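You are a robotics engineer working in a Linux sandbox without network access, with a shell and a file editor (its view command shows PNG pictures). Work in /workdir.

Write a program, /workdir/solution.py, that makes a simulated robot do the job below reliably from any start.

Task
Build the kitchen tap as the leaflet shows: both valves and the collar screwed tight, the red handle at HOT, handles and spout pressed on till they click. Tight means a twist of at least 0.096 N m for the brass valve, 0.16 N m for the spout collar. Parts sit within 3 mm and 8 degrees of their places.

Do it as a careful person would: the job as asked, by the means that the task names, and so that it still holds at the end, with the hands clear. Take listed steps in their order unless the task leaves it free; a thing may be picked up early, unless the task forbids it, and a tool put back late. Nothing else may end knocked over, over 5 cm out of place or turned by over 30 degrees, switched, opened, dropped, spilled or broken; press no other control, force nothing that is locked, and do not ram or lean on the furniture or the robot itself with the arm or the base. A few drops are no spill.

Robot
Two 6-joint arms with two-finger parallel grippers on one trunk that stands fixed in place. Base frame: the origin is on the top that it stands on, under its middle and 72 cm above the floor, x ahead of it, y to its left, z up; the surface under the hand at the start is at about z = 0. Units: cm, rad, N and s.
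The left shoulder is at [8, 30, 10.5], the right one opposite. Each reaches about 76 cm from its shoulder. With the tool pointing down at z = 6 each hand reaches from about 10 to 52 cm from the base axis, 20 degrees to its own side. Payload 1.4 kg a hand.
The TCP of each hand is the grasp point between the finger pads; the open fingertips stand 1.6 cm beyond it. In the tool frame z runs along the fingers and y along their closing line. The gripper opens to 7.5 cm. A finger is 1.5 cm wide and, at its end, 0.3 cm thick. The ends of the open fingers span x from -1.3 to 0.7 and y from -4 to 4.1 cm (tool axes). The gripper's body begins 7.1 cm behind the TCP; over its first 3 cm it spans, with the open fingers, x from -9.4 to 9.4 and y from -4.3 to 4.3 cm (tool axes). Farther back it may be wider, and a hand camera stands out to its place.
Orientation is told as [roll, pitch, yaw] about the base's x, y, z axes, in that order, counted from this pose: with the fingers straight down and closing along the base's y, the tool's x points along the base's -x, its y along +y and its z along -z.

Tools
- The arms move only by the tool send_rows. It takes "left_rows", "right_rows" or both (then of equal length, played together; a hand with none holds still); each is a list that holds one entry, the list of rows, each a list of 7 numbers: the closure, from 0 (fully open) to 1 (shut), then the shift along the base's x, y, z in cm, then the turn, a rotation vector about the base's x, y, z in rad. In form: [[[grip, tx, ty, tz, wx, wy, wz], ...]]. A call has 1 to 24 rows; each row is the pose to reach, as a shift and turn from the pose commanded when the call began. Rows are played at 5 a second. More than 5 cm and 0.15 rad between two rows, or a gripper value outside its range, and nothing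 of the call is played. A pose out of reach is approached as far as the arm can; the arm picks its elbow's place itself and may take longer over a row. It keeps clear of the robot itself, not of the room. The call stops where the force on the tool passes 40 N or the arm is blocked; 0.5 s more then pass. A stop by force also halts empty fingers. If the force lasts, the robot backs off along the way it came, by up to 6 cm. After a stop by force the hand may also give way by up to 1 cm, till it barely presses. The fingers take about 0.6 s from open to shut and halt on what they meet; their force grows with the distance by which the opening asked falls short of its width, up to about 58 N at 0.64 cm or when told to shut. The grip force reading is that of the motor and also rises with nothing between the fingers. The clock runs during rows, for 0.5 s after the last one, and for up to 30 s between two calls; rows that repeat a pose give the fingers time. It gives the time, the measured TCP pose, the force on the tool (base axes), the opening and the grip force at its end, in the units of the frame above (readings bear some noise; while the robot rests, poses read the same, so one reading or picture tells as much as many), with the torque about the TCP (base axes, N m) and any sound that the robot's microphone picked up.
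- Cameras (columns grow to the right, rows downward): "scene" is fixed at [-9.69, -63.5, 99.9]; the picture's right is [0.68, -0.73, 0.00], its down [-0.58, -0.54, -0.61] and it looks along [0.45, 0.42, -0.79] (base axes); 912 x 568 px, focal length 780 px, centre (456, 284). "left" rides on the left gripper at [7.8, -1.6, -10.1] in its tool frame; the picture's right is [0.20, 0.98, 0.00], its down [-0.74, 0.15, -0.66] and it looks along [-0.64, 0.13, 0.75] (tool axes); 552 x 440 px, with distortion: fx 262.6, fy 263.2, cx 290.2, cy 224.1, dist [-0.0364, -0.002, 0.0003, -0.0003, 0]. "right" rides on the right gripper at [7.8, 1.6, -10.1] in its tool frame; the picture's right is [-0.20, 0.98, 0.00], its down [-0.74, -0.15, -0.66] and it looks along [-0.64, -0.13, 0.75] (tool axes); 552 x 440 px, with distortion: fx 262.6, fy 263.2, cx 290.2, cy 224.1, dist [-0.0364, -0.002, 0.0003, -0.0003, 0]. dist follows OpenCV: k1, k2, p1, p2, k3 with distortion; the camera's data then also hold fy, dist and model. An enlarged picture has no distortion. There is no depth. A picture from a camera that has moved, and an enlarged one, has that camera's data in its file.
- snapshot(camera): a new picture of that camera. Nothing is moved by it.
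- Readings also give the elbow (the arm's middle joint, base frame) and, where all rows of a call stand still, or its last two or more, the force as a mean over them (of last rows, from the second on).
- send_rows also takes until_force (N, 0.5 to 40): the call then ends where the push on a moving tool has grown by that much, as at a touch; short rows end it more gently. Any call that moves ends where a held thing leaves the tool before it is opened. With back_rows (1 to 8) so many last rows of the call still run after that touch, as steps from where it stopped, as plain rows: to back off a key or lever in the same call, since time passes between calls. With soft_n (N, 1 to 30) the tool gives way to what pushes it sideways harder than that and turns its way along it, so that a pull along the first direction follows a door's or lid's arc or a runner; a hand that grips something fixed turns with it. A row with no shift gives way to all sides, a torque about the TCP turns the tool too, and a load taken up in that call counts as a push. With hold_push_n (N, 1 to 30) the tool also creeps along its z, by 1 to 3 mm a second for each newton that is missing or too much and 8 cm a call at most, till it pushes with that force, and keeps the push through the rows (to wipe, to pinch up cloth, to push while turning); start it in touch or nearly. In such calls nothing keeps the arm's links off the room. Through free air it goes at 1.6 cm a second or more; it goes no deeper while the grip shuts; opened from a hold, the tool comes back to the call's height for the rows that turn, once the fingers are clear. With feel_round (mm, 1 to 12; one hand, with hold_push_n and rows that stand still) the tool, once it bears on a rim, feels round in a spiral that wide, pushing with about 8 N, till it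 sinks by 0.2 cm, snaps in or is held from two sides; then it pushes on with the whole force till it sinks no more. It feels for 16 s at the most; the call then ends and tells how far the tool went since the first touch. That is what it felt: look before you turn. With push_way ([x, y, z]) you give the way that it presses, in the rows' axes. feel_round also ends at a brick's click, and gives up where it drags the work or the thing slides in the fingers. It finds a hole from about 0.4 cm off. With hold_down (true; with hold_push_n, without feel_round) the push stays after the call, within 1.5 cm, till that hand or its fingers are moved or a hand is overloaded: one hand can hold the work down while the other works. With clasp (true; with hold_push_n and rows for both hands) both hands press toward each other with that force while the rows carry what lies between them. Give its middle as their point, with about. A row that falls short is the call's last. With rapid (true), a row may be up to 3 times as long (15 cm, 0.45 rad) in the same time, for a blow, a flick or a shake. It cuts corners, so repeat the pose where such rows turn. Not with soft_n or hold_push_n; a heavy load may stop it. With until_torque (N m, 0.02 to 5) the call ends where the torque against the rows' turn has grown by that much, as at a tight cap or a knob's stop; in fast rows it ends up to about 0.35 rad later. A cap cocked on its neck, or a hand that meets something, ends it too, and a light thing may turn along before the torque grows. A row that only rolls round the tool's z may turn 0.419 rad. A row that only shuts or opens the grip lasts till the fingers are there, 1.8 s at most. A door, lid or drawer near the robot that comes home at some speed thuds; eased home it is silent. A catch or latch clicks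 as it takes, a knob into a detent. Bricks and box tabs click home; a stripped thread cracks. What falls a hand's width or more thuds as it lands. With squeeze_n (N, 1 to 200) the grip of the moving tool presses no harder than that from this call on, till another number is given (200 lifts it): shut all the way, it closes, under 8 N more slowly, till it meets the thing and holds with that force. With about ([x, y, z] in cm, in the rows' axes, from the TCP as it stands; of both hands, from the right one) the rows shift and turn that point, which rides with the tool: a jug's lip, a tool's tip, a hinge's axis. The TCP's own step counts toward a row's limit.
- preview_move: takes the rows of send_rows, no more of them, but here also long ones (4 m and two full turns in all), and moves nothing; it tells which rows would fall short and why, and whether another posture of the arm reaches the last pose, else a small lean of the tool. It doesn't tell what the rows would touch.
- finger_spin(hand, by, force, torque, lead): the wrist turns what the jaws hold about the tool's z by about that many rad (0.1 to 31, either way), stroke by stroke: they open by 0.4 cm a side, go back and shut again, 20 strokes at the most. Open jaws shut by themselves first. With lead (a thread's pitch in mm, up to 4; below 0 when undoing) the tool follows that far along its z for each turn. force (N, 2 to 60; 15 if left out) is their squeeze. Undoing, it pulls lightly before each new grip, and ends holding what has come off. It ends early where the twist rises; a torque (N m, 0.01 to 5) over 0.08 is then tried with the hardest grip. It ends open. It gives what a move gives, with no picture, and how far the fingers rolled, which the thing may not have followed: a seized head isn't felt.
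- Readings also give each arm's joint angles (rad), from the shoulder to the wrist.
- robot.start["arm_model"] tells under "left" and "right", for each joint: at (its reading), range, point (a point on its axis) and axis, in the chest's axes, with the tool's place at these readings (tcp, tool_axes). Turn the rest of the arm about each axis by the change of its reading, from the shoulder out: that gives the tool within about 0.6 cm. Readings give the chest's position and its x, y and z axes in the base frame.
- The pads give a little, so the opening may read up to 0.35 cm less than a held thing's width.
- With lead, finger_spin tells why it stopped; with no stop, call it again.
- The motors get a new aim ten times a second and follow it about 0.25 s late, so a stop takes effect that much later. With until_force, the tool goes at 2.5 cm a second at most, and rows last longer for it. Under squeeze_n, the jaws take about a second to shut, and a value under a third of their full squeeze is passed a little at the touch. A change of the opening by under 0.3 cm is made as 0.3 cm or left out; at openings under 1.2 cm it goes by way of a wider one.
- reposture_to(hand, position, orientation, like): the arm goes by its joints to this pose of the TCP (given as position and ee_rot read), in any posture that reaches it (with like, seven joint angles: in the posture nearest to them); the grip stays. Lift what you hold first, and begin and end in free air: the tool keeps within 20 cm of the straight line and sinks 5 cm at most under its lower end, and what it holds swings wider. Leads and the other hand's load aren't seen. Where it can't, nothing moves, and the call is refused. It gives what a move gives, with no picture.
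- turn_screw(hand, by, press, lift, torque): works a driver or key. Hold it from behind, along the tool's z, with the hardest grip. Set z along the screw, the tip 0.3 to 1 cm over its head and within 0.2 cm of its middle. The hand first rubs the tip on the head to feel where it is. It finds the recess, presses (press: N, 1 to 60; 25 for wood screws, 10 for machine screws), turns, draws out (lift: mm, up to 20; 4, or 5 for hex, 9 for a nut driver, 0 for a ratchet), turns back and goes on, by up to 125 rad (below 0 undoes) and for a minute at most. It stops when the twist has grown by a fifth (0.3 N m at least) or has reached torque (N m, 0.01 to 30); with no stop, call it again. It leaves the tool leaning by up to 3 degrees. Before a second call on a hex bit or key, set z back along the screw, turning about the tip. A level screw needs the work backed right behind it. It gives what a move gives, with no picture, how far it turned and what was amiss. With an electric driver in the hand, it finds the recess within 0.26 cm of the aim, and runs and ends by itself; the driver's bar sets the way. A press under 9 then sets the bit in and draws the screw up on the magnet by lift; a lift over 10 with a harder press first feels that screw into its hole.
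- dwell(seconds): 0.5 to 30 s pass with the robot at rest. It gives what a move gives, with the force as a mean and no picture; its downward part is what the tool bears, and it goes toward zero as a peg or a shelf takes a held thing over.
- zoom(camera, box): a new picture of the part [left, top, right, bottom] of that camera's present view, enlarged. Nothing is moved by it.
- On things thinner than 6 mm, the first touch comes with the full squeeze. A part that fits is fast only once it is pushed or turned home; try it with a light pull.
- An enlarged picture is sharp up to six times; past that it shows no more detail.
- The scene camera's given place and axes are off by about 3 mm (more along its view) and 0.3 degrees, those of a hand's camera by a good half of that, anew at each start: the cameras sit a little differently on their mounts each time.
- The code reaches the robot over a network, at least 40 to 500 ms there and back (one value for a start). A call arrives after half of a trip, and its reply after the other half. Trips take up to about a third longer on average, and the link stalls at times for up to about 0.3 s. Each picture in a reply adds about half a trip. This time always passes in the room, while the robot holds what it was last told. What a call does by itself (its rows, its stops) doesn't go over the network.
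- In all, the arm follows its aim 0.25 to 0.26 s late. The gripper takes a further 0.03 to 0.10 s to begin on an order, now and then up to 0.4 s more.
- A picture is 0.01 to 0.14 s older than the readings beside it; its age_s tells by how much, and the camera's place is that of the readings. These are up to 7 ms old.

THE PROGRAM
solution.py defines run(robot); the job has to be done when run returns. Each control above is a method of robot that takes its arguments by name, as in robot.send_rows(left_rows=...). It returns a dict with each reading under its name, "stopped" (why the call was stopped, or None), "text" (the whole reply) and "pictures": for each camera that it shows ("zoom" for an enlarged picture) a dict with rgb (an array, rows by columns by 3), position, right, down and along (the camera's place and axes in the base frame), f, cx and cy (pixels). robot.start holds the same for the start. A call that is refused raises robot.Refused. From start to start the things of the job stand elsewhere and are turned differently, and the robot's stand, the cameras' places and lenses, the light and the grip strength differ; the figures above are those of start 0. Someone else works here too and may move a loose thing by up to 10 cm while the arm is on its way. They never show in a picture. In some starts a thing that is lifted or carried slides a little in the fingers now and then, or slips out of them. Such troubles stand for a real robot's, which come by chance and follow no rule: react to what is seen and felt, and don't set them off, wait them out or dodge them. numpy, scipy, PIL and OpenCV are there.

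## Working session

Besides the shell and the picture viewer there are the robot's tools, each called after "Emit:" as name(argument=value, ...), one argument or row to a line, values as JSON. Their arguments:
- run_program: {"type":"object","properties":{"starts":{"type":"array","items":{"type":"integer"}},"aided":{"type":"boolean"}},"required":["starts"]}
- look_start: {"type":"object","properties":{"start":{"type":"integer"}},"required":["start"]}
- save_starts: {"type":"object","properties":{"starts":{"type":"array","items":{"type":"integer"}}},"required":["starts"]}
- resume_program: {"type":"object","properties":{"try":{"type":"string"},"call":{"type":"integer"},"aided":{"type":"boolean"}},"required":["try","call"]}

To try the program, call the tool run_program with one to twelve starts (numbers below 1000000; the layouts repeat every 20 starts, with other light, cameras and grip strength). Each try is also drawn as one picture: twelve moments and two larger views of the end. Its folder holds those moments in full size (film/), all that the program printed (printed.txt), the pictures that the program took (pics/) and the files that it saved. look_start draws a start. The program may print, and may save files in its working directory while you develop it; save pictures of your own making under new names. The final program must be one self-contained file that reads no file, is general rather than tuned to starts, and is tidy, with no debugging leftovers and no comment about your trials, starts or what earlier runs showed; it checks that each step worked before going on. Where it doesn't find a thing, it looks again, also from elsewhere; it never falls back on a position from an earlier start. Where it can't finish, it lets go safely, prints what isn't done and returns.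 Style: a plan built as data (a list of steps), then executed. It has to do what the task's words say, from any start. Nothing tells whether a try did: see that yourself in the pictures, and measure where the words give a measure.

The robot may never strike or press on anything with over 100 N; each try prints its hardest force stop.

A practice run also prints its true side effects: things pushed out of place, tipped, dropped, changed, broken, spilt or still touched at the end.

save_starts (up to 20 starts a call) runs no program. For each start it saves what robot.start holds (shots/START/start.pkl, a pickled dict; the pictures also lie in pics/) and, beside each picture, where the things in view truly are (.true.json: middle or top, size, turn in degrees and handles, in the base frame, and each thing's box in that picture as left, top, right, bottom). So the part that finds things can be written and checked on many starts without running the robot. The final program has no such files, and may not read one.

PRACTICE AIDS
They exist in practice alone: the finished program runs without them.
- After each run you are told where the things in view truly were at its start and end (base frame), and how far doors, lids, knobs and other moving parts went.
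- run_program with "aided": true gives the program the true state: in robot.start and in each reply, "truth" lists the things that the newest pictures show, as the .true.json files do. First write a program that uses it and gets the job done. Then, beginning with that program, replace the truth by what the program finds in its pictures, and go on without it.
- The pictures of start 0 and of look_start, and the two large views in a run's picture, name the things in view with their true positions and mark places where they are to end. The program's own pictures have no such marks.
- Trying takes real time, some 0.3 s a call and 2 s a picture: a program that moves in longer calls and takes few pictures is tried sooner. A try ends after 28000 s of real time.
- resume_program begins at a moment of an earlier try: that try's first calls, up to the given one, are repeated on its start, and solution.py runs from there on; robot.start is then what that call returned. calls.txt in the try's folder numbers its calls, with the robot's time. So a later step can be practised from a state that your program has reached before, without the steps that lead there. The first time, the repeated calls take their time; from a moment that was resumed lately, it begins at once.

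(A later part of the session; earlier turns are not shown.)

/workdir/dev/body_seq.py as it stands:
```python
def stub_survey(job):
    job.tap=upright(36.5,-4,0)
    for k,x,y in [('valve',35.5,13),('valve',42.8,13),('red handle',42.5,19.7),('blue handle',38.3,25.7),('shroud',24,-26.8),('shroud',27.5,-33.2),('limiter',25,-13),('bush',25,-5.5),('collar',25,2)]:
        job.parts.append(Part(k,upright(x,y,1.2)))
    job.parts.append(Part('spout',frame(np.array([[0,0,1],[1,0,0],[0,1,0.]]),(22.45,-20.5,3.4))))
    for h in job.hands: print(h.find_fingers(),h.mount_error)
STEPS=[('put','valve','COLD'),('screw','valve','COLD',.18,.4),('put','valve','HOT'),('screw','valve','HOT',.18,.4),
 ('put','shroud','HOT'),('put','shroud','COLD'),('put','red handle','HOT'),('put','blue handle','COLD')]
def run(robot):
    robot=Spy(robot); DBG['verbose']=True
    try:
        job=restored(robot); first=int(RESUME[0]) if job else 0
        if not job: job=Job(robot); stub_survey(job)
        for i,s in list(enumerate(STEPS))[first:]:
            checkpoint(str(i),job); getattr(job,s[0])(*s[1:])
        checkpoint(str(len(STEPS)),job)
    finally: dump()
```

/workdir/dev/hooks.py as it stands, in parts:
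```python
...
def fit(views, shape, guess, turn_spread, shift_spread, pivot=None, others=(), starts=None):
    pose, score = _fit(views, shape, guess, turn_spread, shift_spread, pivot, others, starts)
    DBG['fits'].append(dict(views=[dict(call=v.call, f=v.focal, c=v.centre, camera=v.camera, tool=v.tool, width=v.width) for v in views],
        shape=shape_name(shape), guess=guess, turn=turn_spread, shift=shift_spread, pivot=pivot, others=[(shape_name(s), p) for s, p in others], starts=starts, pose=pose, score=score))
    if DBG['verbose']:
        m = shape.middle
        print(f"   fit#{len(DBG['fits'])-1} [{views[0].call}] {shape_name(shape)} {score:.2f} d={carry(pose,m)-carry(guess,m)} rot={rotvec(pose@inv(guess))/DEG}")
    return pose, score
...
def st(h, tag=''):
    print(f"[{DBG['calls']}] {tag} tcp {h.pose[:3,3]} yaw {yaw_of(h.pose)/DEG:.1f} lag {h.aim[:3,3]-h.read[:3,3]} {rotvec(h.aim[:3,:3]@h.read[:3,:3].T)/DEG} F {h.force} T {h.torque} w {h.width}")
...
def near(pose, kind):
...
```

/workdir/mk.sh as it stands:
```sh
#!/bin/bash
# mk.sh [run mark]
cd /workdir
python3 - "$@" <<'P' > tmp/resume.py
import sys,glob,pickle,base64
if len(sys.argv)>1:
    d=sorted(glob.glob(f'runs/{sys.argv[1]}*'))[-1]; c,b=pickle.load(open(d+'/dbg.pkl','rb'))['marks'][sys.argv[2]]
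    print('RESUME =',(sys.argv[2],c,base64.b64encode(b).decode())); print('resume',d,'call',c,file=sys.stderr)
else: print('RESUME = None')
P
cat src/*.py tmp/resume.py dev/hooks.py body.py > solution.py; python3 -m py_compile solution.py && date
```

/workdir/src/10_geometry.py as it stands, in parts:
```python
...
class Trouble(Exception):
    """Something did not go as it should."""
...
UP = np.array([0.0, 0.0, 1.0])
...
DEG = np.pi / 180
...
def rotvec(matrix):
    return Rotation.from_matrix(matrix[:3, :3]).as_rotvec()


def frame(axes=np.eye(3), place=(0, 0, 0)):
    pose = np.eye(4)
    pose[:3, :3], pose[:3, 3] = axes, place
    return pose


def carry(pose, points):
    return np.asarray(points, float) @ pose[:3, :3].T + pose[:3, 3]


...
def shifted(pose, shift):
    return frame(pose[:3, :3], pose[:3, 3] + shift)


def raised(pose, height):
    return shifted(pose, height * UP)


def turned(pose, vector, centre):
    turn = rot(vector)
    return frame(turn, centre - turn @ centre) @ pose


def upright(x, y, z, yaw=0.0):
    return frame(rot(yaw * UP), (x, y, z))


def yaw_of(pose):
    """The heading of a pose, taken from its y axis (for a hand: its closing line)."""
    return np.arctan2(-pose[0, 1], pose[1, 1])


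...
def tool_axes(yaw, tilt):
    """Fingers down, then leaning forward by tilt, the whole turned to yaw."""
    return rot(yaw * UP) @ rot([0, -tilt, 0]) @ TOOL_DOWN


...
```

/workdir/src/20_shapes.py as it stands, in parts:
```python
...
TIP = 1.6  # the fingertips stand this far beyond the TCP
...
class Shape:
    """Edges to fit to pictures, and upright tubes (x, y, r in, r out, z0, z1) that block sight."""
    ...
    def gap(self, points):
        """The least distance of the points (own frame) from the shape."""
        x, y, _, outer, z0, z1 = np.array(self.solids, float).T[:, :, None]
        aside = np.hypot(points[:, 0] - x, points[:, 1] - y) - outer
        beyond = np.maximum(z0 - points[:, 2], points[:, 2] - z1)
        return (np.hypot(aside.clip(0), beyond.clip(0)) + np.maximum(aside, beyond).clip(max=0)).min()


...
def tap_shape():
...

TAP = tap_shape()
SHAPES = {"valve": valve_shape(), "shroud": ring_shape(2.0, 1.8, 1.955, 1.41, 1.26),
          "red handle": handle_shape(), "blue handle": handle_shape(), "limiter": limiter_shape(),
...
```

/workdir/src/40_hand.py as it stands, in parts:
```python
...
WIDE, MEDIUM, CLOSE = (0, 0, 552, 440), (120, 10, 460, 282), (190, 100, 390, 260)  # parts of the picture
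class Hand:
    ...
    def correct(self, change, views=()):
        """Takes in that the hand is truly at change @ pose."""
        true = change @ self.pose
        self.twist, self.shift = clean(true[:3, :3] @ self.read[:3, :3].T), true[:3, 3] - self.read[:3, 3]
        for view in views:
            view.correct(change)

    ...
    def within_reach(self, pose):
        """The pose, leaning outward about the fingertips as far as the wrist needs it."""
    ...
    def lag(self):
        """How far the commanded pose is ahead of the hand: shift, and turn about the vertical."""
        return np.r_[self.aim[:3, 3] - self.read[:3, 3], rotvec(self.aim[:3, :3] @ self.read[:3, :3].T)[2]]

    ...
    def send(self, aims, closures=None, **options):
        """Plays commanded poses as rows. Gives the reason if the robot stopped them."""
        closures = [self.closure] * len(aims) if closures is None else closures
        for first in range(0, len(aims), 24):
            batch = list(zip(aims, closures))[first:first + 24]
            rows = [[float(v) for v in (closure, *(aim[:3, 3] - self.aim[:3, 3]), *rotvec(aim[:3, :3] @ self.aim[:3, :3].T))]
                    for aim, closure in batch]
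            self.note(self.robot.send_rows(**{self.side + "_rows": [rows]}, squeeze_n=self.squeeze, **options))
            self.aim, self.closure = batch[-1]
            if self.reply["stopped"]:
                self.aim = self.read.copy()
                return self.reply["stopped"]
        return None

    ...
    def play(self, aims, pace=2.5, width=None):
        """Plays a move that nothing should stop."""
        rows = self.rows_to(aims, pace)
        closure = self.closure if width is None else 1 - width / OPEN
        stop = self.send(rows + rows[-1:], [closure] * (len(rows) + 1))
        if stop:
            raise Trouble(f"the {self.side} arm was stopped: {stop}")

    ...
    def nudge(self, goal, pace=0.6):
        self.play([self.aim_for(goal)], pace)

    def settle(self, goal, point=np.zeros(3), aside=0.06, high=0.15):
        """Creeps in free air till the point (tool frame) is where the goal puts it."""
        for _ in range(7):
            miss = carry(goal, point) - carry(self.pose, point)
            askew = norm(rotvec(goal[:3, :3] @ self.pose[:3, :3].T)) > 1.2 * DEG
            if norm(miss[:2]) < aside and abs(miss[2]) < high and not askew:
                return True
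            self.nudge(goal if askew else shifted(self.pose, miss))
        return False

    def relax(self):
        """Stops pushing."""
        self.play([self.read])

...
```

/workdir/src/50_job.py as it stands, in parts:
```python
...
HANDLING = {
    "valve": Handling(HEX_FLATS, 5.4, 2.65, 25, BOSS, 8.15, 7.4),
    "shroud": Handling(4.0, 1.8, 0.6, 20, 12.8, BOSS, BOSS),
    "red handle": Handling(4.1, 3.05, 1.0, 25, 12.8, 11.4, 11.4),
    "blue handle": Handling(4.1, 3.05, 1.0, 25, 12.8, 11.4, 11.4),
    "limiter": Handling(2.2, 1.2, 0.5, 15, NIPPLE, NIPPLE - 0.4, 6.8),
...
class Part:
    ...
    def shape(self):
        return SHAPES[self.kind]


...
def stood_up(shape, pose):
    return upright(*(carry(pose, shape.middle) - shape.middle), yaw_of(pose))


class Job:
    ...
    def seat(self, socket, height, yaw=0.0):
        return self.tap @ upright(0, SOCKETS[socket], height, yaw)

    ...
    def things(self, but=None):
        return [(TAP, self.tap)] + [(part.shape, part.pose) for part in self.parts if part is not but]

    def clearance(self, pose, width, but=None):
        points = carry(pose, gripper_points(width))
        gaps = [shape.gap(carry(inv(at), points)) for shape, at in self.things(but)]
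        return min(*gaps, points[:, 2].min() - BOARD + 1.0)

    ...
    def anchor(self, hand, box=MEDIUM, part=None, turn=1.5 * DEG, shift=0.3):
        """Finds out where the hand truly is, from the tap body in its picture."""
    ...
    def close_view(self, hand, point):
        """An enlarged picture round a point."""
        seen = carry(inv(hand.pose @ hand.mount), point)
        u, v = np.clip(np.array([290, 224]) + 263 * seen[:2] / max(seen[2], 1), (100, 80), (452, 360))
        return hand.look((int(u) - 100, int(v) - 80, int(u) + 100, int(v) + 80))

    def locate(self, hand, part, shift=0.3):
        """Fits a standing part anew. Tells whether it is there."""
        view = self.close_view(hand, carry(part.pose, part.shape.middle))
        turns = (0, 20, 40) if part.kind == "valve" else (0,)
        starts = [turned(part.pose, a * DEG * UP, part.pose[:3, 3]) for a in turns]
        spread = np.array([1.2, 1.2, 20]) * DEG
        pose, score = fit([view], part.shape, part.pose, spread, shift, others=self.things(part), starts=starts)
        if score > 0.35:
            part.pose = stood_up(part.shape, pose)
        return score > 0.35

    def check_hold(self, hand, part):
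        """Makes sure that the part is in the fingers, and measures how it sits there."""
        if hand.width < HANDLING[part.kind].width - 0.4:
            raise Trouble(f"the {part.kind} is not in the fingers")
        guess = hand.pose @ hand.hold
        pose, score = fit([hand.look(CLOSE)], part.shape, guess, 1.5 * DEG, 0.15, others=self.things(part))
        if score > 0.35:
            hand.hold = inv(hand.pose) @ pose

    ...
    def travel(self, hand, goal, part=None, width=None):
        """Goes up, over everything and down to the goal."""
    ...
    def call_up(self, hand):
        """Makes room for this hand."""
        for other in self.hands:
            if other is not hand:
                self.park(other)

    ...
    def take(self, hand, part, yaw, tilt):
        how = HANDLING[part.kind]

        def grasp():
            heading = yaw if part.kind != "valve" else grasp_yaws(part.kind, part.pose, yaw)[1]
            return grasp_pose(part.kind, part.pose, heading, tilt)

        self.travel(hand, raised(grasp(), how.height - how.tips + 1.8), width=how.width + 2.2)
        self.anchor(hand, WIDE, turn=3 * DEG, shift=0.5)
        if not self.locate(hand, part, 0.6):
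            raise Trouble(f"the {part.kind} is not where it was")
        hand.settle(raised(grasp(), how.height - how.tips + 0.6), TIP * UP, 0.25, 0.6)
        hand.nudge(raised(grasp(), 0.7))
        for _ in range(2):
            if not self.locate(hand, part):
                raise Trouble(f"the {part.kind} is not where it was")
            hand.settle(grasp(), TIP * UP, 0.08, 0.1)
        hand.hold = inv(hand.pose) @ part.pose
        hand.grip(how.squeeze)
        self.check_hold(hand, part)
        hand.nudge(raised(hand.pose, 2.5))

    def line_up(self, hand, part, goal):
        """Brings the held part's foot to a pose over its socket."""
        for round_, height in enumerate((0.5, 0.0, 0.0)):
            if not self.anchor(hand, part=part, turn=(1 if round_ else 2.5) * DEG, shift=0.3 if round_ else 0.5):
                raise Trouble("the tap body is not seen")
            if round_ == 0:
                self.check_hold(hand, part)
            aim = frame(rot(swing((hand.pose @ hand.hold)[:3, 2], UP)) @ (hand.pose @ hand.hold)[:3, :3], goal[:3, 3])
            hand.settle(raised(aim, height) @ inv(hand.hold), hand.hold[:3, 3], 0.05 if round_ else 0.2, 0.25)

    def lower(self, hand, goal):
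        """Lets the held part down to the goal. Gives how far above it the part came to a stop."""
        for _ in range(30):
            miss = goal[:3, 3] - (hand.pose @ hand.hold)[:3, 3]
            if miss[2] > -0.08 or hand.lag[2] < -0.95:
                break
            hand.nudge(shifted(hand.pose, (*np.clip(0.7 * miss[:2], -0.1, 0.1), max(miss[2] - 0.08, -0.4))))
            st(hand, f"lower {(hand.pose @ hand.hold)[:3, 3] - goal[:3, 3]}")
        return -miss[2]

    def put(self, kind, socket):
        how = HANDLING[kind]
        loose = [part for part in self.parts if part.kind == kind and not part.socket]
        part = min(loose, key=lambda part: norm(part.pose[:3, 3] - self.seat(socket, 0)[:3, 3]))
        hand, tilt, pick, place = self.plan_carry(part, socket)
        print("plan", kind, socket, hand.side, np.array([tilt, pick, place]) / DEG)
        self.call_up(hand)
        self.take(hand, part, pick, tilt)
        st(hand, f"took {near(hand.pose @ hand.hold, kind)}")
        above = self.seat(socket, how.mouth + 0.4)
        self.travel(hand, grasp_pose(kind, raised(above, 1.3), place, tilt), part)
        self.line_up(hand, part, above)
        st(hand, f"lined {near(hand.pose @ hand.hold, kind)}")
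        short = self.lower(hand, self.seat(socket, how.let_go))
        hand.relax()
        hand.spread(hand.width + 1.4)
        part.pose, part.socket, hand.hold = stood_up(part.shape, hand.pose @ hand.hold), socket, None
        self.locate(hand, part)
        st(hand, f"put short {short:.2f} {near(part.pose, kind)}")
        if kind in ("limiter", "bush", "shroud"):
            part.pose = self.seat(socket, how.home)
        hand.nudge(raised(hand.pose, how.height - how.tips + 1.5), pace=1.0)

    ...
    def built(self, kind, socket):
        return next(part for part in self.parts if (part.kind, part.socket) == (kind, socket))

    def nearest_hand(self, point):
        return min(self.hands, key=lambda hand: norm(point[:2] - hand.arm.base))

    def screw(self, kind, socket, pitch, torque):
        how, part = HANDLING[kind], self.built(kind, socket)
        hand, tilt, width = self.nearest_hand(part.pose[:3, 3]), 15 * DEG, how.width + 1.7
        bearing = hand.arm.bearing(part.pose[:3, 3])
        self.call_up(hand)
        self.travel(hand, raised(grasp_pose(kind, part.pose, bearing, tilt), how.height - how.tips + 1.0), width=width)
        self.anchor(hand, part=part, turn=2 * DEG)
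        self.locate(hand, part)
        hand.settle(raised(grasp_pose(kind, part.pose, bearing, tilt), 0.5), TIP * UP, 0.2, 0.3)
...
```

```bash
cd /workdir && python3 - <<'E'
s=open('src/40_hand.py').read()
s=s.replace('''            if self.reply["stopped"]:
                self.aim = self.read.copy()
                return self.reply["stopped"]
''','''            if self.reply["stopped"] or "out of reach" in self.reply["text"]:
                self.aim = self.read.copy()  # the robot goes on from where it got to
                return self.reply["stopped"]
''')
s=s.replace('''            self.nudge(goal if askew else shifted(self.pose, miss))
''','''            miss[2] *= 0.75 * (abs(miss[2]) > high / 2)  # the shoulder sticks and then jumps
            step = shifted(self.pose, miss)
            if askew:
                step = turned(step, rotvec(goal[:3, :3] @ step[:3, :3].T), carry(step, point))
            self.nudge(step, max(0.12, norm(miss) / 6))
''')
open('src/40_hand.py','w').write(s)
s=open('src/20_shapes.py').read()
s=s.replace('''TAP = tap_shape()''','''TAP = tap_shape()
ARM_FOOT = Shape([], [(0, 0, 0, 6.2, 0, 14)], (0, 0, 7))''')
open('src/20_shapes.py','w').write(s)
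s=open('src/50_job.py').read()
s=s.replace('''        gaps = [shape.gap(carry(inv(at), points)) for shape, at in self.things(but)]
''','''        feet = [(ARM_FOOT, upright(*hand.arm.base, 0)) for hand in self.hands]
        gaps = [shape.gap(carry(inv(at), points)) for shape, at in self.things(but) + feet]
''')
a=s.index('    def locate('); b=s.index('    def check_hold')
s=s[:a]+'''    def sight(self, hand, part, lean, shift):
        """The pose at which a standing part is seen, or None."""
        view = self.close_view(hand, carry(part.pose, part.shape.middle))
        turns = (0, 20, -20) if part.kind == "valve" else (0,)
        starts = [turned(part.pose, a * DEG * UP, part.pose[:3, 3]) for a in turns]
        spread = np.array([lean, lean, 20 * DEG if part.kind == "valve" else lean])
        pose, score = fit([view], part.shape, part.pose, spread, shift, others=self.things(part), starts=starts)
        return pose if score > 0.4 else None

    def locate(self, hand, part, lean=1.5 * DEG, shift=0.3):
        """Finds a loose part anew. As it stands on the level, it also tells the hand's height and lean."""
        pose = self.sight(hand, part, lean, shift)
        if pose is None:
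            raise Trouble(f"the {part.kind} is not where it was")
        stood = stood_up(part.shape, pose)
        stood[2, 3] = part.pose[2, 3]
        hand.correct(stood @ inv(pose))
        part.pose = stood

    def follow(self, hand, part, shift=0.25):
        """Finds how high a part stands in its socket and how it is turned."""
        pose = self.sight(hand, part, 1.0 * DEG, shift)
        if pose is None:
            raise Trouble(f"the {part.kind} is not seen in its socket")
        seen = stood_up(part.shape, pose)
        part.pose = self.seat(part.socket, seen[2, 3], yaw_of(inv(self.tap) @ seen))
        hand.correct(frame(place=part.pose[:3, 3] - seen[:3, 3]))

'''+s[b:]
s=s.replace('''        self.anchor(hand, WIDE, turn=3 * DEG, shift=0.5)
        if not self.locate(hand, part, 0.6):
            raise Trouble(f"the {part.kind} is not where it was")
''','''        self.locate(hand, part, 3 * DEG, 0.6)
''').replace('''            if not self.locate(hand, part):
                raise Trouble(f"the {part.kind} is not where it was")
''','''            self.locate(hand, part)
''')
s=s.replace("        hand.nudge(raised(grasp(), 0.7))\n","        hand.nudge(raised(grasp(), 0.8), 0.3)\n")
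s=s.replace('''        self.locate(hand, part)
        st(hand, f"put short''','''        if kind not in ("limiter", "bush"):
            self.follow(hand, part)
        st(hand, f"put short''')
a=s.index('    def screw(')
s=s[:a]+s[a:].replace('self.locate(hand, part)','self.follow(hand, part)')
s=s.replace("(0.5, 0.0, 0.0)","(0.4, 0.0, 0.0)").replace("0.05 if round_ else 0.2, 0.25)","0.05 if round_ else 0.2, 0.4)").replace("how.mouth + 0.4)","how.mouth + 0.6)")
s=s.replace('''        for _ in range(30):
            miss = goal[:3, 3] - (hand.pose @ hand.hold)[:3, 3]
            if miss[2] > -0.08 or hand.lag[2] < -0.95:
                break
            hand.nudge(shifted(hand.pose, (*np.clip(0.7 * miss[:2], -0.1, 0.1), max(miss[2] - 0.08, -0.4))))
''','''        free = hand.lag[2]
        for _ in range(30):
            miss = goal[:3, 3] - (hand.pose @ hand.hold)[:3, 3]
            if miss[2] > -0.08 or hand.lag[2] < free - 1.1:
                break
            hand.nudge(shifted(hand.pose, (*np.clip(0.7 * miss[:2], -0.1, 0.1), max(miss[2] - 0.08, -0.4))), 0.12)
''')
s+='''
    # -- pressing

    def press(self, kind, socket):
        how, part = HANDLING[kind], self.built(kind, socket)
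        hand = self.nearest_hand(part.pose[:3, 3])
        bearing = hand.arm.bearing(part.pose[:3, 3])
        corner = np.array([0.4, 0, TIP])
        top = carry(part.pose, how.height * UP)
        axes = hand.within_reach(frame(tool_axes(bearing, 12 * DEG), top + (TIP + 2) * UP))[:3, :3]
        self.call_up(hand)
        self.travel(hand, frame(axes, top + 2 * UP - axes @ corner), width=0)
        self.anchor(hand, part=part, turn=2 * DEG)
        self.follow(hand, part)
        top = carry(part.pose, how.height * UP)
        hand.settle(frame(axes, top + 0.6 * UP - axes @ corner), corner, 0.1, 0.3)
        for _ in range(25):
            hand.play([raised(hand.aim, -0.35)], 0.12)
            st(hand, f"press {carry(hand.pose, corner) - top} {near(part.pose, kind)}")
            if "click" in hand.reply["text"] or hand.force[2] > 33:
                break
        hand.relax()
        hand.nudge(raised(hand.pose, 2.0))
        self.anchor(hand, part=part)
        self.follow(hand, part)
        st(hand, f"pressed {near(part.pose, kind)}")
'''
open('src/50_job.py','w').write(s)
s=open('dev/body_seq.py').read()
s=s.replace("('put','red handle','HOT'),('put','blue handle','COLD')]","('put','red handle','HOT'),('press','red handle','HOT'),('put','blue handle','COLD'),('press','blue handle','COLD'),\n ('put','limiter','middle'),('put','bush','middle'),('put','collar','middle')]")
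open('body.py','w').write(s)
E
cat > dev/pr.sh <<'E'
#!/bin/bash
# pr.sh run [grep -v pattern]
cat /workdir/runs/$1*/printed.txt | grep -v "${2:-zzzz}" | sed 's/ lag \(\[[^]]*\]\) \[[^]]*\]/ lag \1/; s/  */ /g; s/\[ /[/g; s/ \]/]/g' | cut -c1-${3:-200}
E
chmod +x dev/pr.sh; ./mk.sh 011 4
```

```text
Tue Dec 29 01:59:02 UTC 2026resume runs/011_start5 call 279
```

Emit:
resume_program(
  try="011_start5",
  call=279,
  aided=true,
)

```text
start 5: the program ran to its end; ended at 1182 s after 385 calls; force stops 0; side effects: none; picture: runs/013_start5/film.png
truly, at the start (base frame, cm): valve shroud middle [24.0, -26.8, 2.1], turned -90.0 degrees; flow limiter middle [25.0, -13.0, 1.8], turned -90.0 degrees; spout bush middle [25.0, -5.5, 2.6], turned -90.0 degrees; brass valve middle [35.5, 13.0, 3.9], turned -90.0 degrees; red tap handle middle [42.5, 19.7, 2.7], turned -90.0 degrees; brass valve middle [42.8, 13.0, 3.9], turned -90.0 degrees; blue tap handle middle [38.3, 25.7, 2.7], turned -90.0 degrees; spout collar middle [25.0, 2.0, 2.3], turned -90.0 degrees; swan neck spout middle [33.2, -27.0, 3.4], turned -125.0 degrees; tap leaflet middle [58.6, -43.6, 13.3], turned -93.0 degrees; tap body middle [36.5, -4.0, 6.0], turned -90.0 degrees; tap kit board middle [32.5, -4.0, 1.4], turned -90.0 degrees; vice jaw middle [41.4, 64.0, 9.3], slid to -0.2 (shut -0.2, open 5.5); worktop end piece middle [72.0, 45.0, 19.4], turned 0.0 degrees; vice handle middle [29.3, 64.0, 5.7], turned to 0.0 degrees (shut 0.0, open 4900.0); orange t-shirt middle [7.7, -59.7, 4.4], its own corners (two of the hem, then the upper outer ends) [[-1.7, -60.5, 0.3], [8.7, -57.9, 0.2], [-0.4, -72.6, 1.2], [0.8, -53.8, 0.1]], the middle of its top edge [18.7, -62.9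, 0.5], 12% lying open
truly, at the end (base frame, cm): valve shroud middle [36.6, 4.6, 10.5], turned -96.0 degrees; valve shroud middle [36.5, -12.4, 10.5], turned -52.0 degrees; spout bush middle [36.4, -4.0, 11.8], turned -102.0 degrees; brass valve middle [36.6, -12.4, 10.1], turned -114.0 degrees; red tap handle middle [36.6, 4.6, 13.0], turned -113.0 degrees; brass valve middle [36.6, 4.6, 10.1], turned -100.0 degrees; blue tap handle middle [36.6, -12.4, 13.0], turned -135.0 degrees; spout collar middle [36.7, -3.9, 12.5], turned -140.0 degrees; swan neck spout middle [33.3, -26.9, 3.4], turned -127.0 degrees; tap body middle [36.6, -3.9, 6.0], turned -90.0 degrees; tap kit board middle [32.5, -4.0, 1.4], turned -90.0 degrees; vice handle middle [29.3, 64.0, 5.7], turned to 0.0 degrees (shut 0.0, open 4900.0); vice jaw middle [41.4, 64.0, 9.3], slid to -0.2 (shut -0.2, open 5.5)
truly, parts that move: vice jaw slides from -2 (shut) to 55 (open) mm: -2 at the start, -2 to -2 on the way, -2 at the end; vice handle turns from 0 (shut) to 4900 (open) degrees: 0 at the start, 0 to 0 on the way, 0 at the end
6 2.1 1.8] T [-0.02  0.06  0.03] w 2.16
[617] lower [0.04 0.02 1.05] tcp [36.17 -4.26 13.54] yaw 40.9 lag [ 0.14  0.09 -0.43] [0.12 0.22 0.12] F [1.6 2.4 4.6] T [-0.04  0.    0.03] w 2.16
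[618] lower [0.03 0.03 1.  ] tcp [36.14 -4.26 13.49] yaw 40.8 lag [ 0.14  0.07 -0.78] [-0.05  0.68  0.15] F [2.9 1.7 6.3] T [-0.01  0.03  0.03] w 2.16
[620] put short 1.00 est [36.49 -4.01 11.72] lean 0.0 true ([36.5, -3.9, 12.0], -102.0, 2) tcp [36.14 -4.27 13.51] yaw 40.9 lag [ 0.    0.01 -0.02] [ 0.    0.08 -0.1 ] F [ 1.2  0.4 -0.4] T [0.02 0.01 0.03] w 3.56
== mark 12 at call 621
plan collar middle right [12.   89.27 40.42]
   fit#60 [624] collar 0.65 d=[ 0.27 -0.32 -0.02] rot=[-1.06 -0.3   0.  ]
   fit#61 [627] collar 0.65 d=[ 0.14 -0.13  0.01] rot=[-0.16 -0.18 -0.  ]
   fit#62 [630] collar 0.63 d=[-0.01  0.01 -0.  ] rot=[ 0.12  0.17 -0.  ]
   fit#63 [638] collar 0.69 d=[ 0.09 -0.03  0.01] rot=[0.05 0.15 0.01]
[639] took est [25.25  1.31  4.07] lean 1.4 true ([25.0, 1.8, 4.1], -90.0, 2) tcp [25.27  1.26  5.5 ] yaw 89.8 lag [0.35 0.2  0.68] [ 1.15 -0.31 -0.1 ] F [ 0.6 -0.8 -3.6] T [ 0.02 -0.05  0.01] w 3.72
   fit#64 [642] tap 0.48 d=[ 0.12 -0.07 -0.01] rot=[ 1.14  0.44 -0.19]
   fit#65 [643] collar 0.74 d=[ 0.  0. -0.] rot=[-0.07 -0.11  0.01]
   fit#66 [645] tap 0.49 d=[-0.08  0.05  0.06] rot=[-0.17  0.07 -0.16]
   fit#67 [653] tap 0.48 d=[-0.1   0.05  0.03] rot=[-0.09  0.06  0.04]
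[656] lined est [36.5  -3.99 12.45] lean 0.8 true ([36.6, -3.9, 12.7], -140.0, 1) tcp [36.42 -4.05 13.87] yaw 40.7 lag [-0.34 -0.16  0.2 ] [ 0.24  0.73 -0.03] F [4.  2.2 3.4] T [-0.01 -0.02  0.  ] w 3.72
[657] lower [0.03 0.02 1.91] tcp [36.42 -4.06 13.83] yaw 40.6 lag [-0.35 -0.16 -0.16] [-0.09  1.13  0.03] F [2.6 1.9 2.4] T [-0.04  0.    0.05] w 3.72
[658] lower [0.06 0.01 1.87] tcp [36.43 -4.09 13.78] yaw 40.6 lag [-0.38 -0.15 -0.51] [-0.54  1.65  0.04] F [1.9 2.  4.6] T [0.01 0.01 0.01] w 3.72
[659] lower [0.15 0.07 1.78] tcp [36.5  -4.04 13.69] yaw 40.6 lag [-0.49 -0.2  -0.82] [-0.72  2.02  0.06] F [3.2 2.  4.7] T [0.02 0.01 0.02] w 3.72
[660] lower [0.13 0.05 1.72] tcp [36.46 -4.08 13.63] yaw 40.6 lag [-0.55 -0.21 -1.16] [-1.13  2.5   0.06] F [2.8 0.6 6.7] T [-0.01 -0.02 -0.01] w 3.72
   fit#68 [663] collar 0.73 d=[0.01 0.02 0.05] rot=[ 1.75 -2.52 -0.  ]
[663] put short 1.72 est [36.5  -4.   12.29] lean 0.0 true ([36.7, -3.9, 12.5], -140.0, 4) tcp [36.41 -4.07 13.69] yaw 40.6 lag [-0.05 -0.02 -0.06] [0.07 0.23 0.01] F [1.5 0.2 1.3] T [-0.02  0.02  0.04] w 5.12
== mark 13 at call 664
```

```bash
cd /workdir && dev/pr.sh 013 'fit#' 190 | sed 's/tcp \[[^]]*\] yaw [-0-9.]* //; s/ T \[[^]]*\]//' | head -128
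```

```text
== mark 4 at call 279
plan shroud HOT right [20. 55.04 48.49]
[294] took est [23.41 -26.11 4.02] lean 0.7 true ([23.6, -26.8, 4.1], -90.0, 1) lag [0.39 0.02 0.5] F [0. -1.2 -1.6] w 3.92
[313] lined est [36.51 4.48 14.51] lean 0.4 true ([36.4, 4.6, 14.6], -96.0, 1) lag [0.34 0.03 0.12] F [-2.7 -2.1 -3.] w 3.92
[314] lower [0.09 0.05 4.02] lag [0.25 -0.03 -0.09] F [1.3 1. -0.1] w 3.92
[315] lower [0.02 0.01 3.03] lag [0.24 -0.04 0.49] F [2.9 2.4 0.2] w 3.92
[316] lower [-0.02 0.01 2.5] lag [0.26 -0.06 0.62] F [2.8 2.4 1.1] w 3.92
[317] lower [-0.03 -0. 2.03] lag [0.29 -0.05 0.69] F [2.8 2.6 0.9] w 3.92
[318] lower [0.04 0.02 1.68] lag [0.24 -0.07 0.64] F [2. 3.7 1.1] w 3.92
[319] lower [-0.02 0.02 1.15] lag [0.27 -0.08 0.77] F [2.7 4. 2.] w 3.92
[320] lower [-0.04 -0.01 0.91] lag [0.3 -0.06 0.61] F [2.3 3.2 0.8] w 3.92
[321] lower [0.01 -0.06 0.42] lag [0.28 -0.01 0.7] F [3.1 4.2 1.6] w 3.92
[322] lower [-0.03 -0.01 0.2] lag [0.32 -0.01 0.52] F [2.9 2.2 1.2] w 3.92
[323] lower [-0.01 -0.02 0.18] lag [0.32 0.02 0.26] F [2.5 3.9 2.3] w 3.92
[324] lower [-0.01 -0.02 0.15] lag [0.34 0.03 0.03] F [1.8 2.6 2.5] w 3.92
[325] lower [0.02 -0.02 0.12] lag [0.32 0.05 -0.18] F [2.5 3.1 4.4] w 3.92
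[326] lower [0. 0. 0.12] lag [0.33 0.05 -0.37] F [2.8 3.3 4.2] w 3.92
[327] lower [0.02 -0. 0.1] lag [0.31 0.06 -0.55] F [2.3 2.3 4.7] w 3.92
[328] lower [0.01 0. 0.09] lag [0.31 0.06 -0.71] F [1.3 2.1 5.2] w 3.92
[329] lower [0.02 0. 0.1] lag [0.3 0.07 -0.89] F [1.9 1.8 5.5] w 3.92
[330] lower [-0.01 0.04 0.09] lag [0.31 0.04 -1.06] F [1.4 1.2 5.3] w 3.92
[333] put short 0.09 est [36.5 4.5 10.51] lean 0.0 true ([36.5, 4.6, 10.5], -96.0, 0) lag [0.02 -0.06 -0.08] F [1.6 2.4 1.4] w 5.28
== mark 5 at call 334
plan shroud COLD right [12. -8.48 29.82]
[346] took est [26.74 -31.81 4.1] lean 0.8 true ([27.1, -33.0, 4.1], -90.0, 1) lag [0.42 -0.03 0.47] F [0.3 0.2 -1.3] w 3.88
[358] lined est [36.5 -12.49 14.21] lean 0.1 true ([36.2, -12.5, 14.4], -52.0, 1) lag [0.15 0.01 0.34] F [2.9 0.8 0.4] w 3.88
[359] lower [0.02 0.03 3.58] lag [0.13 -0.02 0.27] F [1.3 0.8 1.1] w 3.88
[360] lower [-0.03 0.01 3.12] lag [0.16 -0.03 0.33] F [3. 1.5 0.8] w 3.88
[361] lower [-0.05 0.02 2.64] lag [0.2 -0.05 0.41] F [2. 1.4 0.7] w 3.88
[362] lower [0.04 0.03 2.29] lag [0.15 -0.07 0.36] F [3.9 1.7 1.5] w 3.88
[363] lower [-0.01 0.03 1.93] lag [0.17 -0.09 0.32] F [2.5 0.1 -0.1] w 3.88
[364] lower [0. -0.03 1.59] lag [0.16 -0.04 0.26] F [2.6 0.9 0.7] w 3.88
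[365] lower [-0.04 -0.02 1.22] lag [0.2 -0.03 0.23] F [2.1 0.6 0.3] w 3.88
[366] lower [-0.02 0.04 0.81] lag [0.22 -0.08 0.24] F [1.6 1.2 -0.2] w 3.88
[367] lower [0.03 -0.02 0.48] lag [0.18 -0.04 0.17] F [1.1 1. 0.2] w 3.88
[368] lower [0.12 0.02 0.04] lag [0.08 -0.07 0.22] F [2.7 1.5 0.9] w 3.88
[371] put short 0.04 est [36.5 -12.5 10.33] lean 0.0 true ([36.4, -12.4, 10.5], -52.0, 0) lag [0.06 -0.02 0.01] F [2.2 1. 0.6] w 5.28
== mark 6 at call 372
plan red handle HOT left [12. -15.76 -39.89]
[398] took est [41.89 20.03 4.17] lean 1.4 true ([42.1, 19.9, 4.2], -90.0, 1) lag [0.19 -0.28 0.85] F [0.9 0.1 -2.4] w 3.92
[408] lined est [36.48 4.51 14.96] lean 0.1 true ([36.4, 4.6, 15.0], -113.0, 1) lag [-0.1 -0.22 0.58] F [2.2 -2.1 1.3] w 3.92
[409] lower [-0.08 -0.05 1.67] lag [-0.02 -0.17 0.54] F [3.8 -2.2 1.] w 3.92
[410] lower [-0.04 -0.02 1.28] lag [0. -0.16 0.53] F [1.4 -2.4 0.5] w 3.92
[411] lower [0.02 -0.04 0.9] lag [-0.03 -0.14 0.51] F [2.6 -2.5 2.] w 3.92
[412] lower [0. -0.07 0.52] lag [-0.02 -0.08 0.49] F [2.6 -2.7 0.1] w 3.92
[413] lower [-0.04 -0.06 0.24] lag [0.01 -0.04 0.37] F [2.7 -3.3 0.5] w 3.92
[414] lower [-0. -0.04 0.23] lag [0.03 -0.03 0.06] F [3.2 -2.5 2.] w 3.92
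[415] lower [-0. -0.06 0.21] lag [0.05 0.01 -0.24] F [2. -3.1 3.9] w 3.92
[416] lower [0.01 -0.06 0.21] lag [0.04 0.03 -0.52] F [0.9 -1.7 5.2] w 3.92
[419] put short 0.21 est [36.5 4.5 13.1] lean 0.0 true ([36.5, 4.6, 13.2], -113.0, 0) lag [-0.03 -0.03 -0.01] F [0.3 0.7 -0.2] w 5.36
== mark 7 at call 420
[426] press [0.02 -0.13 0.18] est [36.5 4.5 13.16] lean 0.0 true ([36.5, 4.6, 13.2], -113.0, 0) lag [-0.04 -0.07 0.38] F [3.2 -1.8 0.7] w 0
[427] press [0.05 -0.1 0.1] est [36.5 4.5 13.16] lean 0.0 true ([36.5, 4.6, 13.2], -113.0, 0) lag [-0.06 -0.11 0.11] F [2.4 -1.9 3.7] w 0
[428] press [0.03 -0.13 0.08] est [36.5 4.5 13.16] lean 0.0 true ([36.5, 4.6, 13.2], -113.0, 0) lag [-0.03 -0.09 -0.22] F [2.6 -2.2 4.3] w 0
[429] press [0.04 -0.14 0.06] est [36.5 4.5 13.16] lean 0.0 true ([36.5, 4.6, 13.2], -113.0, 0) lag [-0.03 -0.09 -0.55] F [1.2 -0.8 4.5] w 
[430] press [0.05 -0.16 0.04] est [36.5 4.5 13.16] lean 0.0 true ([36.5, 4.6, 13.1], -113.0, 0) lag [-0.03 -0.08 -0.88] F [2.4 -1.8 6.3] w
[431] press [0.08 -0.16 0.03] est [36.5 4.5 13.16] lean 0.0 true ([36.5, 4.5, 13.1], -113.0, 0) lag [-0.04 -0.09 -1.22] F [1.2 -1.6 7.] w 
[432] press [0.06 -0.19 0.01] est [36.5 4.5 13.16] lean 0.0 true ([36.5, 4.5, 13.1], -113.0, 0) lag [-0.02 -0.06 -1.55] F [1.2 -1. 7.9] w 
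[433] press [0.09 -0.16 -0.01] est [36.5 4.5 13.16] lean 0.0 true ([36.5, 4.5, 13.1], -113.0, 0) lag [-0.04 -0.1 -1.88] F [0.6 -1.5 9.9] 
[434] press [0.1 -0.17 -0.03] est [36.5 4.5 13.16] lean 0.0 true ([36.5, 4.5, 13.1], -113.0, 0) lag [-0.04 -0.1 -2.21] F [0.9 -0.5 10.6] w
[435] press [0.1 -0.19 -0.05] est [36.5 4.5 13.16] lean 0.0 true ([36.5, 4.5, 13.1], -113.0, 0) lag [-0.03 -0.09 -2.54] F [0.8 -1. 11.8] w
[436] press [0.09 -0.21 -0.06] est [36.5 4.5 13.16] lean 0.0 true ([36.5, 4.5, 13.1], -113.0, 0) lag [-0.01 -0.07 -2.88] F [-0.2 -0.1 12.4]
[437] press [0.1 -0.21 -0.08] est [36.5 4.5 13.16] lean 0.0 true ([36.5, 4.5, 13.1], -113.0, 0) lag [-0.01 -0.08 -3.21] F [-0.2 1.5 13.9]
[438] press [0.1 -0.22 -0.1] est [36.5 4.5 13.16] lean 0.0 true ([36.5, 4.5, 13.1], -113.0, 0) lag [0. -0.08 -3.54] F [0. 1. 15.1] w 0.0
[439] press [0.11 -0.22 -0.12] est [36.5 4.5 13.16] lean 0.0 true ([36.5, 4.5, 13.1], -113.0, 0) lag [0. -0.09 -3.87] F [-1.3 1.6 16.7] w 
[440] press [0.13 -0.21 -0.14] est [36.5 4.5 13.16] lean 0.0 true ([36.5, 4.5, 13.1], -113.0, 0) lag [-0.01 -0.11 -4.2] F [-1.1 1.6 17.6]
[441] press [0.12 -0.22 -0.15] est [36.5 4.5 13.16] lean 0.0 true ([36.5, 4.5, 13.1], -113.0, 0) lag [0. -0.1 -4.54] F [-2.5 1.3 17.5] w 
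[442] press [0.14 -0.24 -0.18] est [36.5 4.5 13.16] lean 0.0 true ([36.5, 4.5, 13.1], -113.0, 1) lag [-0.01 -0.09 -4.86] F [-2.4 1.5 18.3]
 [443] send_rows: None ['heard: snap']
[443] press [0.06 -0.25 -0.26] est [36.5 4.5 13.16] lean 0.0 true ([36.5, 4.5, 13.0], -113.0, 0) lag [0.08 -0.08 -5.13] F [-2. 1.7 20.] w
[444] press [0.07 -0.24 -0.28] est [36.5 4.5 13.16] lean 0.0 true ([36.5, 4.5, 13.0], -114.0, 0) lag [0.07 -0.1 -5.46] F [-3.5 2.6 20.6] w
[445] press [0.08 -0.25 -0.29] est [36.5 4.5 13.16] lean 0.0 true ([36.5, 4.5, 13.0], -114.0, 0) lag [0.07 -0.1 -5.79] F [-3.8 2.7 22.6] w
[446] press [0.11 -0.22 -0.34] est [36.5 4.5 13.16] lean 0.0 true ([36.5, 4.5, 13.0], -114.0, 0) lag [0.05 -0.13 -6.09] F [-3.5 3.6 24.] w
[447] press [0.1 -0.26 -0.53] est [36.5 4.5 13.16] lean 0.0 true ([36.5, 4.5, 13.0], -114.0, 0) lag [0.06 -0.09 -6.25] F [-3.6 4. 23.7] w 
[448] press [0.11 -0.29 -0.73] est [36.5 4.5 13.16] lean 0.0 true ([36.5, 4.5, 13.0], -114.0, 0) lag [0.05 -0.07 -6.4] F [-4.5 3.5 25.1] 
[449] press [0.07 -0.25 -0.84] est [36.5 4.5 13.16] lean 0.0 true ([36.5, 4.5, 13.0], -114.0, 0) lag [0.09 -0.11 -6.64] F [-4.8 3.9 25.6] 
[450] press [0.04 -0.21 -0.89] est [36.5 4.5 13.16] lean 0.0 true ([36.5, 4.5, 13.0], -114.0, 0) lag [0.13 -0.15 -6.94] F [-5.3 4.2 27.3] w
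[454] pressed est [36.5 4.5 13.07] lean 0.0 true ([36.5, 4.5, 13.0], -114.0, 0) lag [0.05 -0.18 -0.06] F [-1.7 1.8 -2.4] w 0.0
== mark 8 at call 454
plan blue handle COLD left [32. -7.6 -54.32]
[475] took est [37.73 25.96 4.51] lean 1.2 true ([37.8, 25.7, 4.4], -90.0, 1) lag [0.31 -0.21 0.74] F [-0.6 -0.5 -2.9] w 3.92
[489] lined est [36.47 -12.54 14.91] lean 0.7 true ([36.3, -12.5, 15.0], -136.0, 2) lag [0.09 -0.28 0.87] F [1.3 -2.1 -0.8] w 3.92
[490] lower [0.01 -0.04 1.47] lag [0.07 -0.24 0.98] F [2.6 -2.8 0.7] w 3.92
[491] lower [0.01 -0.05 1.05] lag [0.06 -0.2 1.] F [2.8 -3.3 0.5] w 3.92
[492] lower [0.07 -0.08 1.03] lag [0.01 -0.15 0.63] F [2.6 -3.1 1.6] w 3.92
[493] lower [0.08 -0.04 0.63] lag [-0.03 -0.15 0.63] F [3.2 -2.9 1.7] w 3.92
[494] lower [0.1 -0.04 0.18] lag [-0.12 -0.12 0.68] F [0.8 -4. 1.6] w 3.92
[495] lower [0.07 -0.06 0.17] lag [-0.15 -0.08 0.43] F [2. -3. 2.5] w 3.92
[496] lower [0.07 -0.08 0.16] lag [-0.19 -0.04 0.19] F [1.4 -4.5 2.8] w 3.92
[497] lower [0.04 -0.11 0.14] lag [-0.2 0.03 -0.02] F [1.7 -3.3 2.7] w 3.92
[498] lower [0.07 -0.12 0.14] lag [-0.25 0.1 -0.24] F [2.3 -3.8 3.1] w 3.92
[501] put short 0.14 est [36.5 -12.5 12.94] lean 0.0 true ([36.5, -12.5, 13.2], -135.0, 0) lag [-0.12 -0.12 0.06] F [1.4 -1.6 -0.2] w 
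== mark 9 at call 502
[511] press [-0.02 -0.01 0.5] est [36.5 -12.5 12.99] lean 0.0 true ([36.5, -12.5, 13.2], -135.0, 0) lag [0.03 0.08 0.24] F [2.6 0.7 1.3] w 0
[512] press [-0.03 -0.04 0.09] est [36.5 -12.5 12.99] lean 0.0 true ([36.5, -12.5, 13.2], -135.0, 0) lag [0.04 0.11 0.3] F [2.5 1.2 2.1]
[513] press [-0.02 -0.03 0.06] est [36.5 -12.5 12.99] lean 0.0 true ([36.5, -12.5, 13.2], -135.0, 0) lag [0.04 0.1 -0.02] F [2.6 1.4 1.9] w
[514] press [-0.03 -0. 0.03] est [36.5 -12.5 12.99] lean 0.0 true ([36.5, -12.5, 13.2], -135.0, 0) lag [0.06 0.08 -0.34] F [2.2 1.4 4.] w
[515] press [-0.01 0. 0.] est [36.5 -12.5 12.99] lean 0.0 true ([36.5, -12.5, 13.1], -135.0, 0) lag [0.06 0.08 -0.66] F [1.2 1. 5.] w 0.0
[516] press [0.03 0.04 -0.04] est [36.5 -12.5 12.99] lean 0.0 true ([36.5, -12.5, 13.1], -135.0, 0) lag [0.03 0.05 -0.97] F [3. 1.7 8.2] w 0.0
[517] press [0.04 0.04 -0.06] est [36.5 -12.5 12.99] lean 0.0 true ([36.5, -12.5, 13.1], -135.0, 0) lag [0.04 0.06 -1.3] F [0.9 1.3 8.1] 
[518] press [0.04 0.04 -0.08] est [36.5 -12.5 12.99] lean 0.0 true ([36.5, -12.5, 13.1], -135.0, 0) lag [0.04 0.06 -1.63] F [1.3 1.4 11.1] T [-0.07 -0.01 -0
[519] press [0.04 -0. -0.1] est [36.5 -12.5 12.99] lean 0.0 true ([36.5, -12.5, 13.1], -135.0, 0) lag [0.05 0.11 -1.96] F [0.4 1.1 10.9] T [-0.02 0.03 -0.05
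[520] press [0.07 -0.01 -0.13] est [36.5 -12.5 12.99] lean 0.0 true ([36.5, -12.5, 13.1], -135.0, 0) lag [0.04 0.13 -2.28] F [0.6 0.2 13.7] T [0.01 0.02 0.0
[521] press [0.05 0.02 -0.15] est [36.5 -12.5 12.99] lean 0.0 true ([36.5, -12.5, 13.1], -135.0, 0) lag [0.07 0.1 -2.61] F [0.4 -0.3 14.5] w
[522] press [-0. 0.1 -0.18] est [36.5 -12.5 12.99] lean 0.0 true ([36.5, -12.5, 13.1], -135.0, 0) lag [0.13 0.03 -2.93] F [-0.6 -0.3 15.3] T [0.02 0.01 0.03
[523] press [0.02 0.09 -0.2] est [36.5 -12.5 12.99] lean 0.0 true ([36.5, -12.5, 13.1], -135.0, 0) lag [0.12 0.04 -3.26] F [-1.6 -1.5 15.5] w
[524] press [0.02 0.1 -0.23] est [36.5 -12.5 12.99] lean 0.0 true ([36.5, -12.5, 13.1], -135.0, 0) lag [0.13 0.04 -3.58] F [-1.5 -0.9 18.6] T [0.03 0.03 0.0
[525] press [0.05 0.09 -0.23] est [36.5 -12.5 12.99] lean 0.0 true ([36.5, -12.4, 13.1], -135.0, 0) lag [0.11 0.05 -3.93] F [-1.8 -0.7 19.2] T [-0.02 0.04 0
[526] press [0.06 0.11 -0.24] est [36.5 -12.5 12.99] lean 0.0 true ([36.5, -12.4, 13.1], -135.0, 1) lag [0.11 0.04 -4.26] F [-2.7 -2. 20.2] T [-0.02 0.02 0.
 [527] send_rows: None ['heard: snap']
[527] press [0.05 0.04 -0.35] est [36.5 -12.5 12.99] lean 0.0 true ([36.5, -12.5, 13.0], -135.0, 0) lag [0.13 0.11 -4.5] F [-3.6 -2.5 21.6] T [0.04 -0.01 0.
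[528] press [0.04 0.06 -0.44] est [36.5 -12.5 12.99] lean 0.0 true ([36.5, -12.5, 13.0], -135.0, 0) lag [0.14 0.1 -4.76] F [-3.6 -2.9 23.1] T [0.03 0.02 0.02
[529] press [0.11 0.1 -0.7] est [36.5 -12.5 12.99] lean 0.0 true ([36.5, -12.5, 13.0], -135.0, 0) lag [0.08 0.06 -4.85] F [-3.6 -3. 23.3] w
[530] press [0.11 0.1 -0.72] est [36.5 -12.5 12.99] lean 0.0 true ([36.5, -12.5, 13.0], -135.0, 0) lag [0.08 0.06 -5.18] F [-5.4 -3.4 24.2] T [0.06 -0.01 -0.
[531] press [0.04 0.07 -0.82] est [36.5 -12.5 12.99] lean 0.0 true ([36.5, -12.5, 13.0], -135.0, 0) lag [0.16 0.09 -5.43] F [-4.2 -2.5 25.2] T [0.05 -0.06 0
[532] press [-0.02 0.06 -0.91] est [36.5 -12.5 12.99] lean 0.0 true ([36.5, -12.5, 13.0], -135.0, 0) lag [0.22 0.1 -5.69] F [-4.4 -3.1 27.6] T [0.1 -0.01 -0.
[533] press [-0.01 0.08 -0.93] est [36.5 -12.5 12.99] lean 0.0 true ([36.5, -12.5, 13.0], -135.0, 0) lag [0.22 0.09 -6.02] F [-5.5 -2.6 29.1] T [0.04 0. -0.
[534] press [-0. 0.06 -0.95] est [36.5 -12.5 12.99] lean 0.0 true ([36.5, -12.5, 13.0], -135.0, 0) lag [0.22 0.11 -6.35] F [-6.3 -3.6 30.2] T [0.03 -0.06 0.
[535] press [0.02 0.08 -0.96] est [36.5 -12.5 12.99] lean 0.0 true ([36.6, -12.4, 13.0], -135.0, 0) lag [0.2 0.1 -6.69] F [-5.7 -3.9 31.9]
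[539] pressed est [36.5 -12.5 12.81] lean 0.0 true ([36.6, -12.4, 13.0], -135.0, 0) lag [0.12 0.13 0.03] F [-1. -1. -1.2] w 0.0
== mark 10 at call 539
plan limiter middle left [16. -66.14 -48.1]
[561] took est [25.15 -13.41 3.63] lean 0.3 true ([25.2, -12.9, 3.7], -90.0, 1) lag [-0.01 -0.23 0.55] F [-1.2 1.3 -2.5] w 2.12
[575] lined est [36.54 -4.03 12.12] lean 0.7 true ([36.5, -3.7, 12.3], -71.0, 1) lag [-0.1 -0.17 0.38] F [1.3 -1.1 0.2] w 2.12
[576] lower [0.02 -0.04 0.6] lag [-0.11 -0.14 0.5] F [2.3 -2.9 1.] w 2.12
[577] lower [-0.01 0. 0.21] lag [-0.09 -0.15 0.49] F [3.6 -2.6 1.5] w 2.12
[578] lower [-0.01 -0.01 0.19] lag [-0.08 -0.15 0.22] F [1.5 -3.4 2.8] w 2.12
[579] lower [0.04 0.03 0.18] lag [-0.11 -0.19 -0.03] F [0.3 0.2 1.3] w 2.12
```

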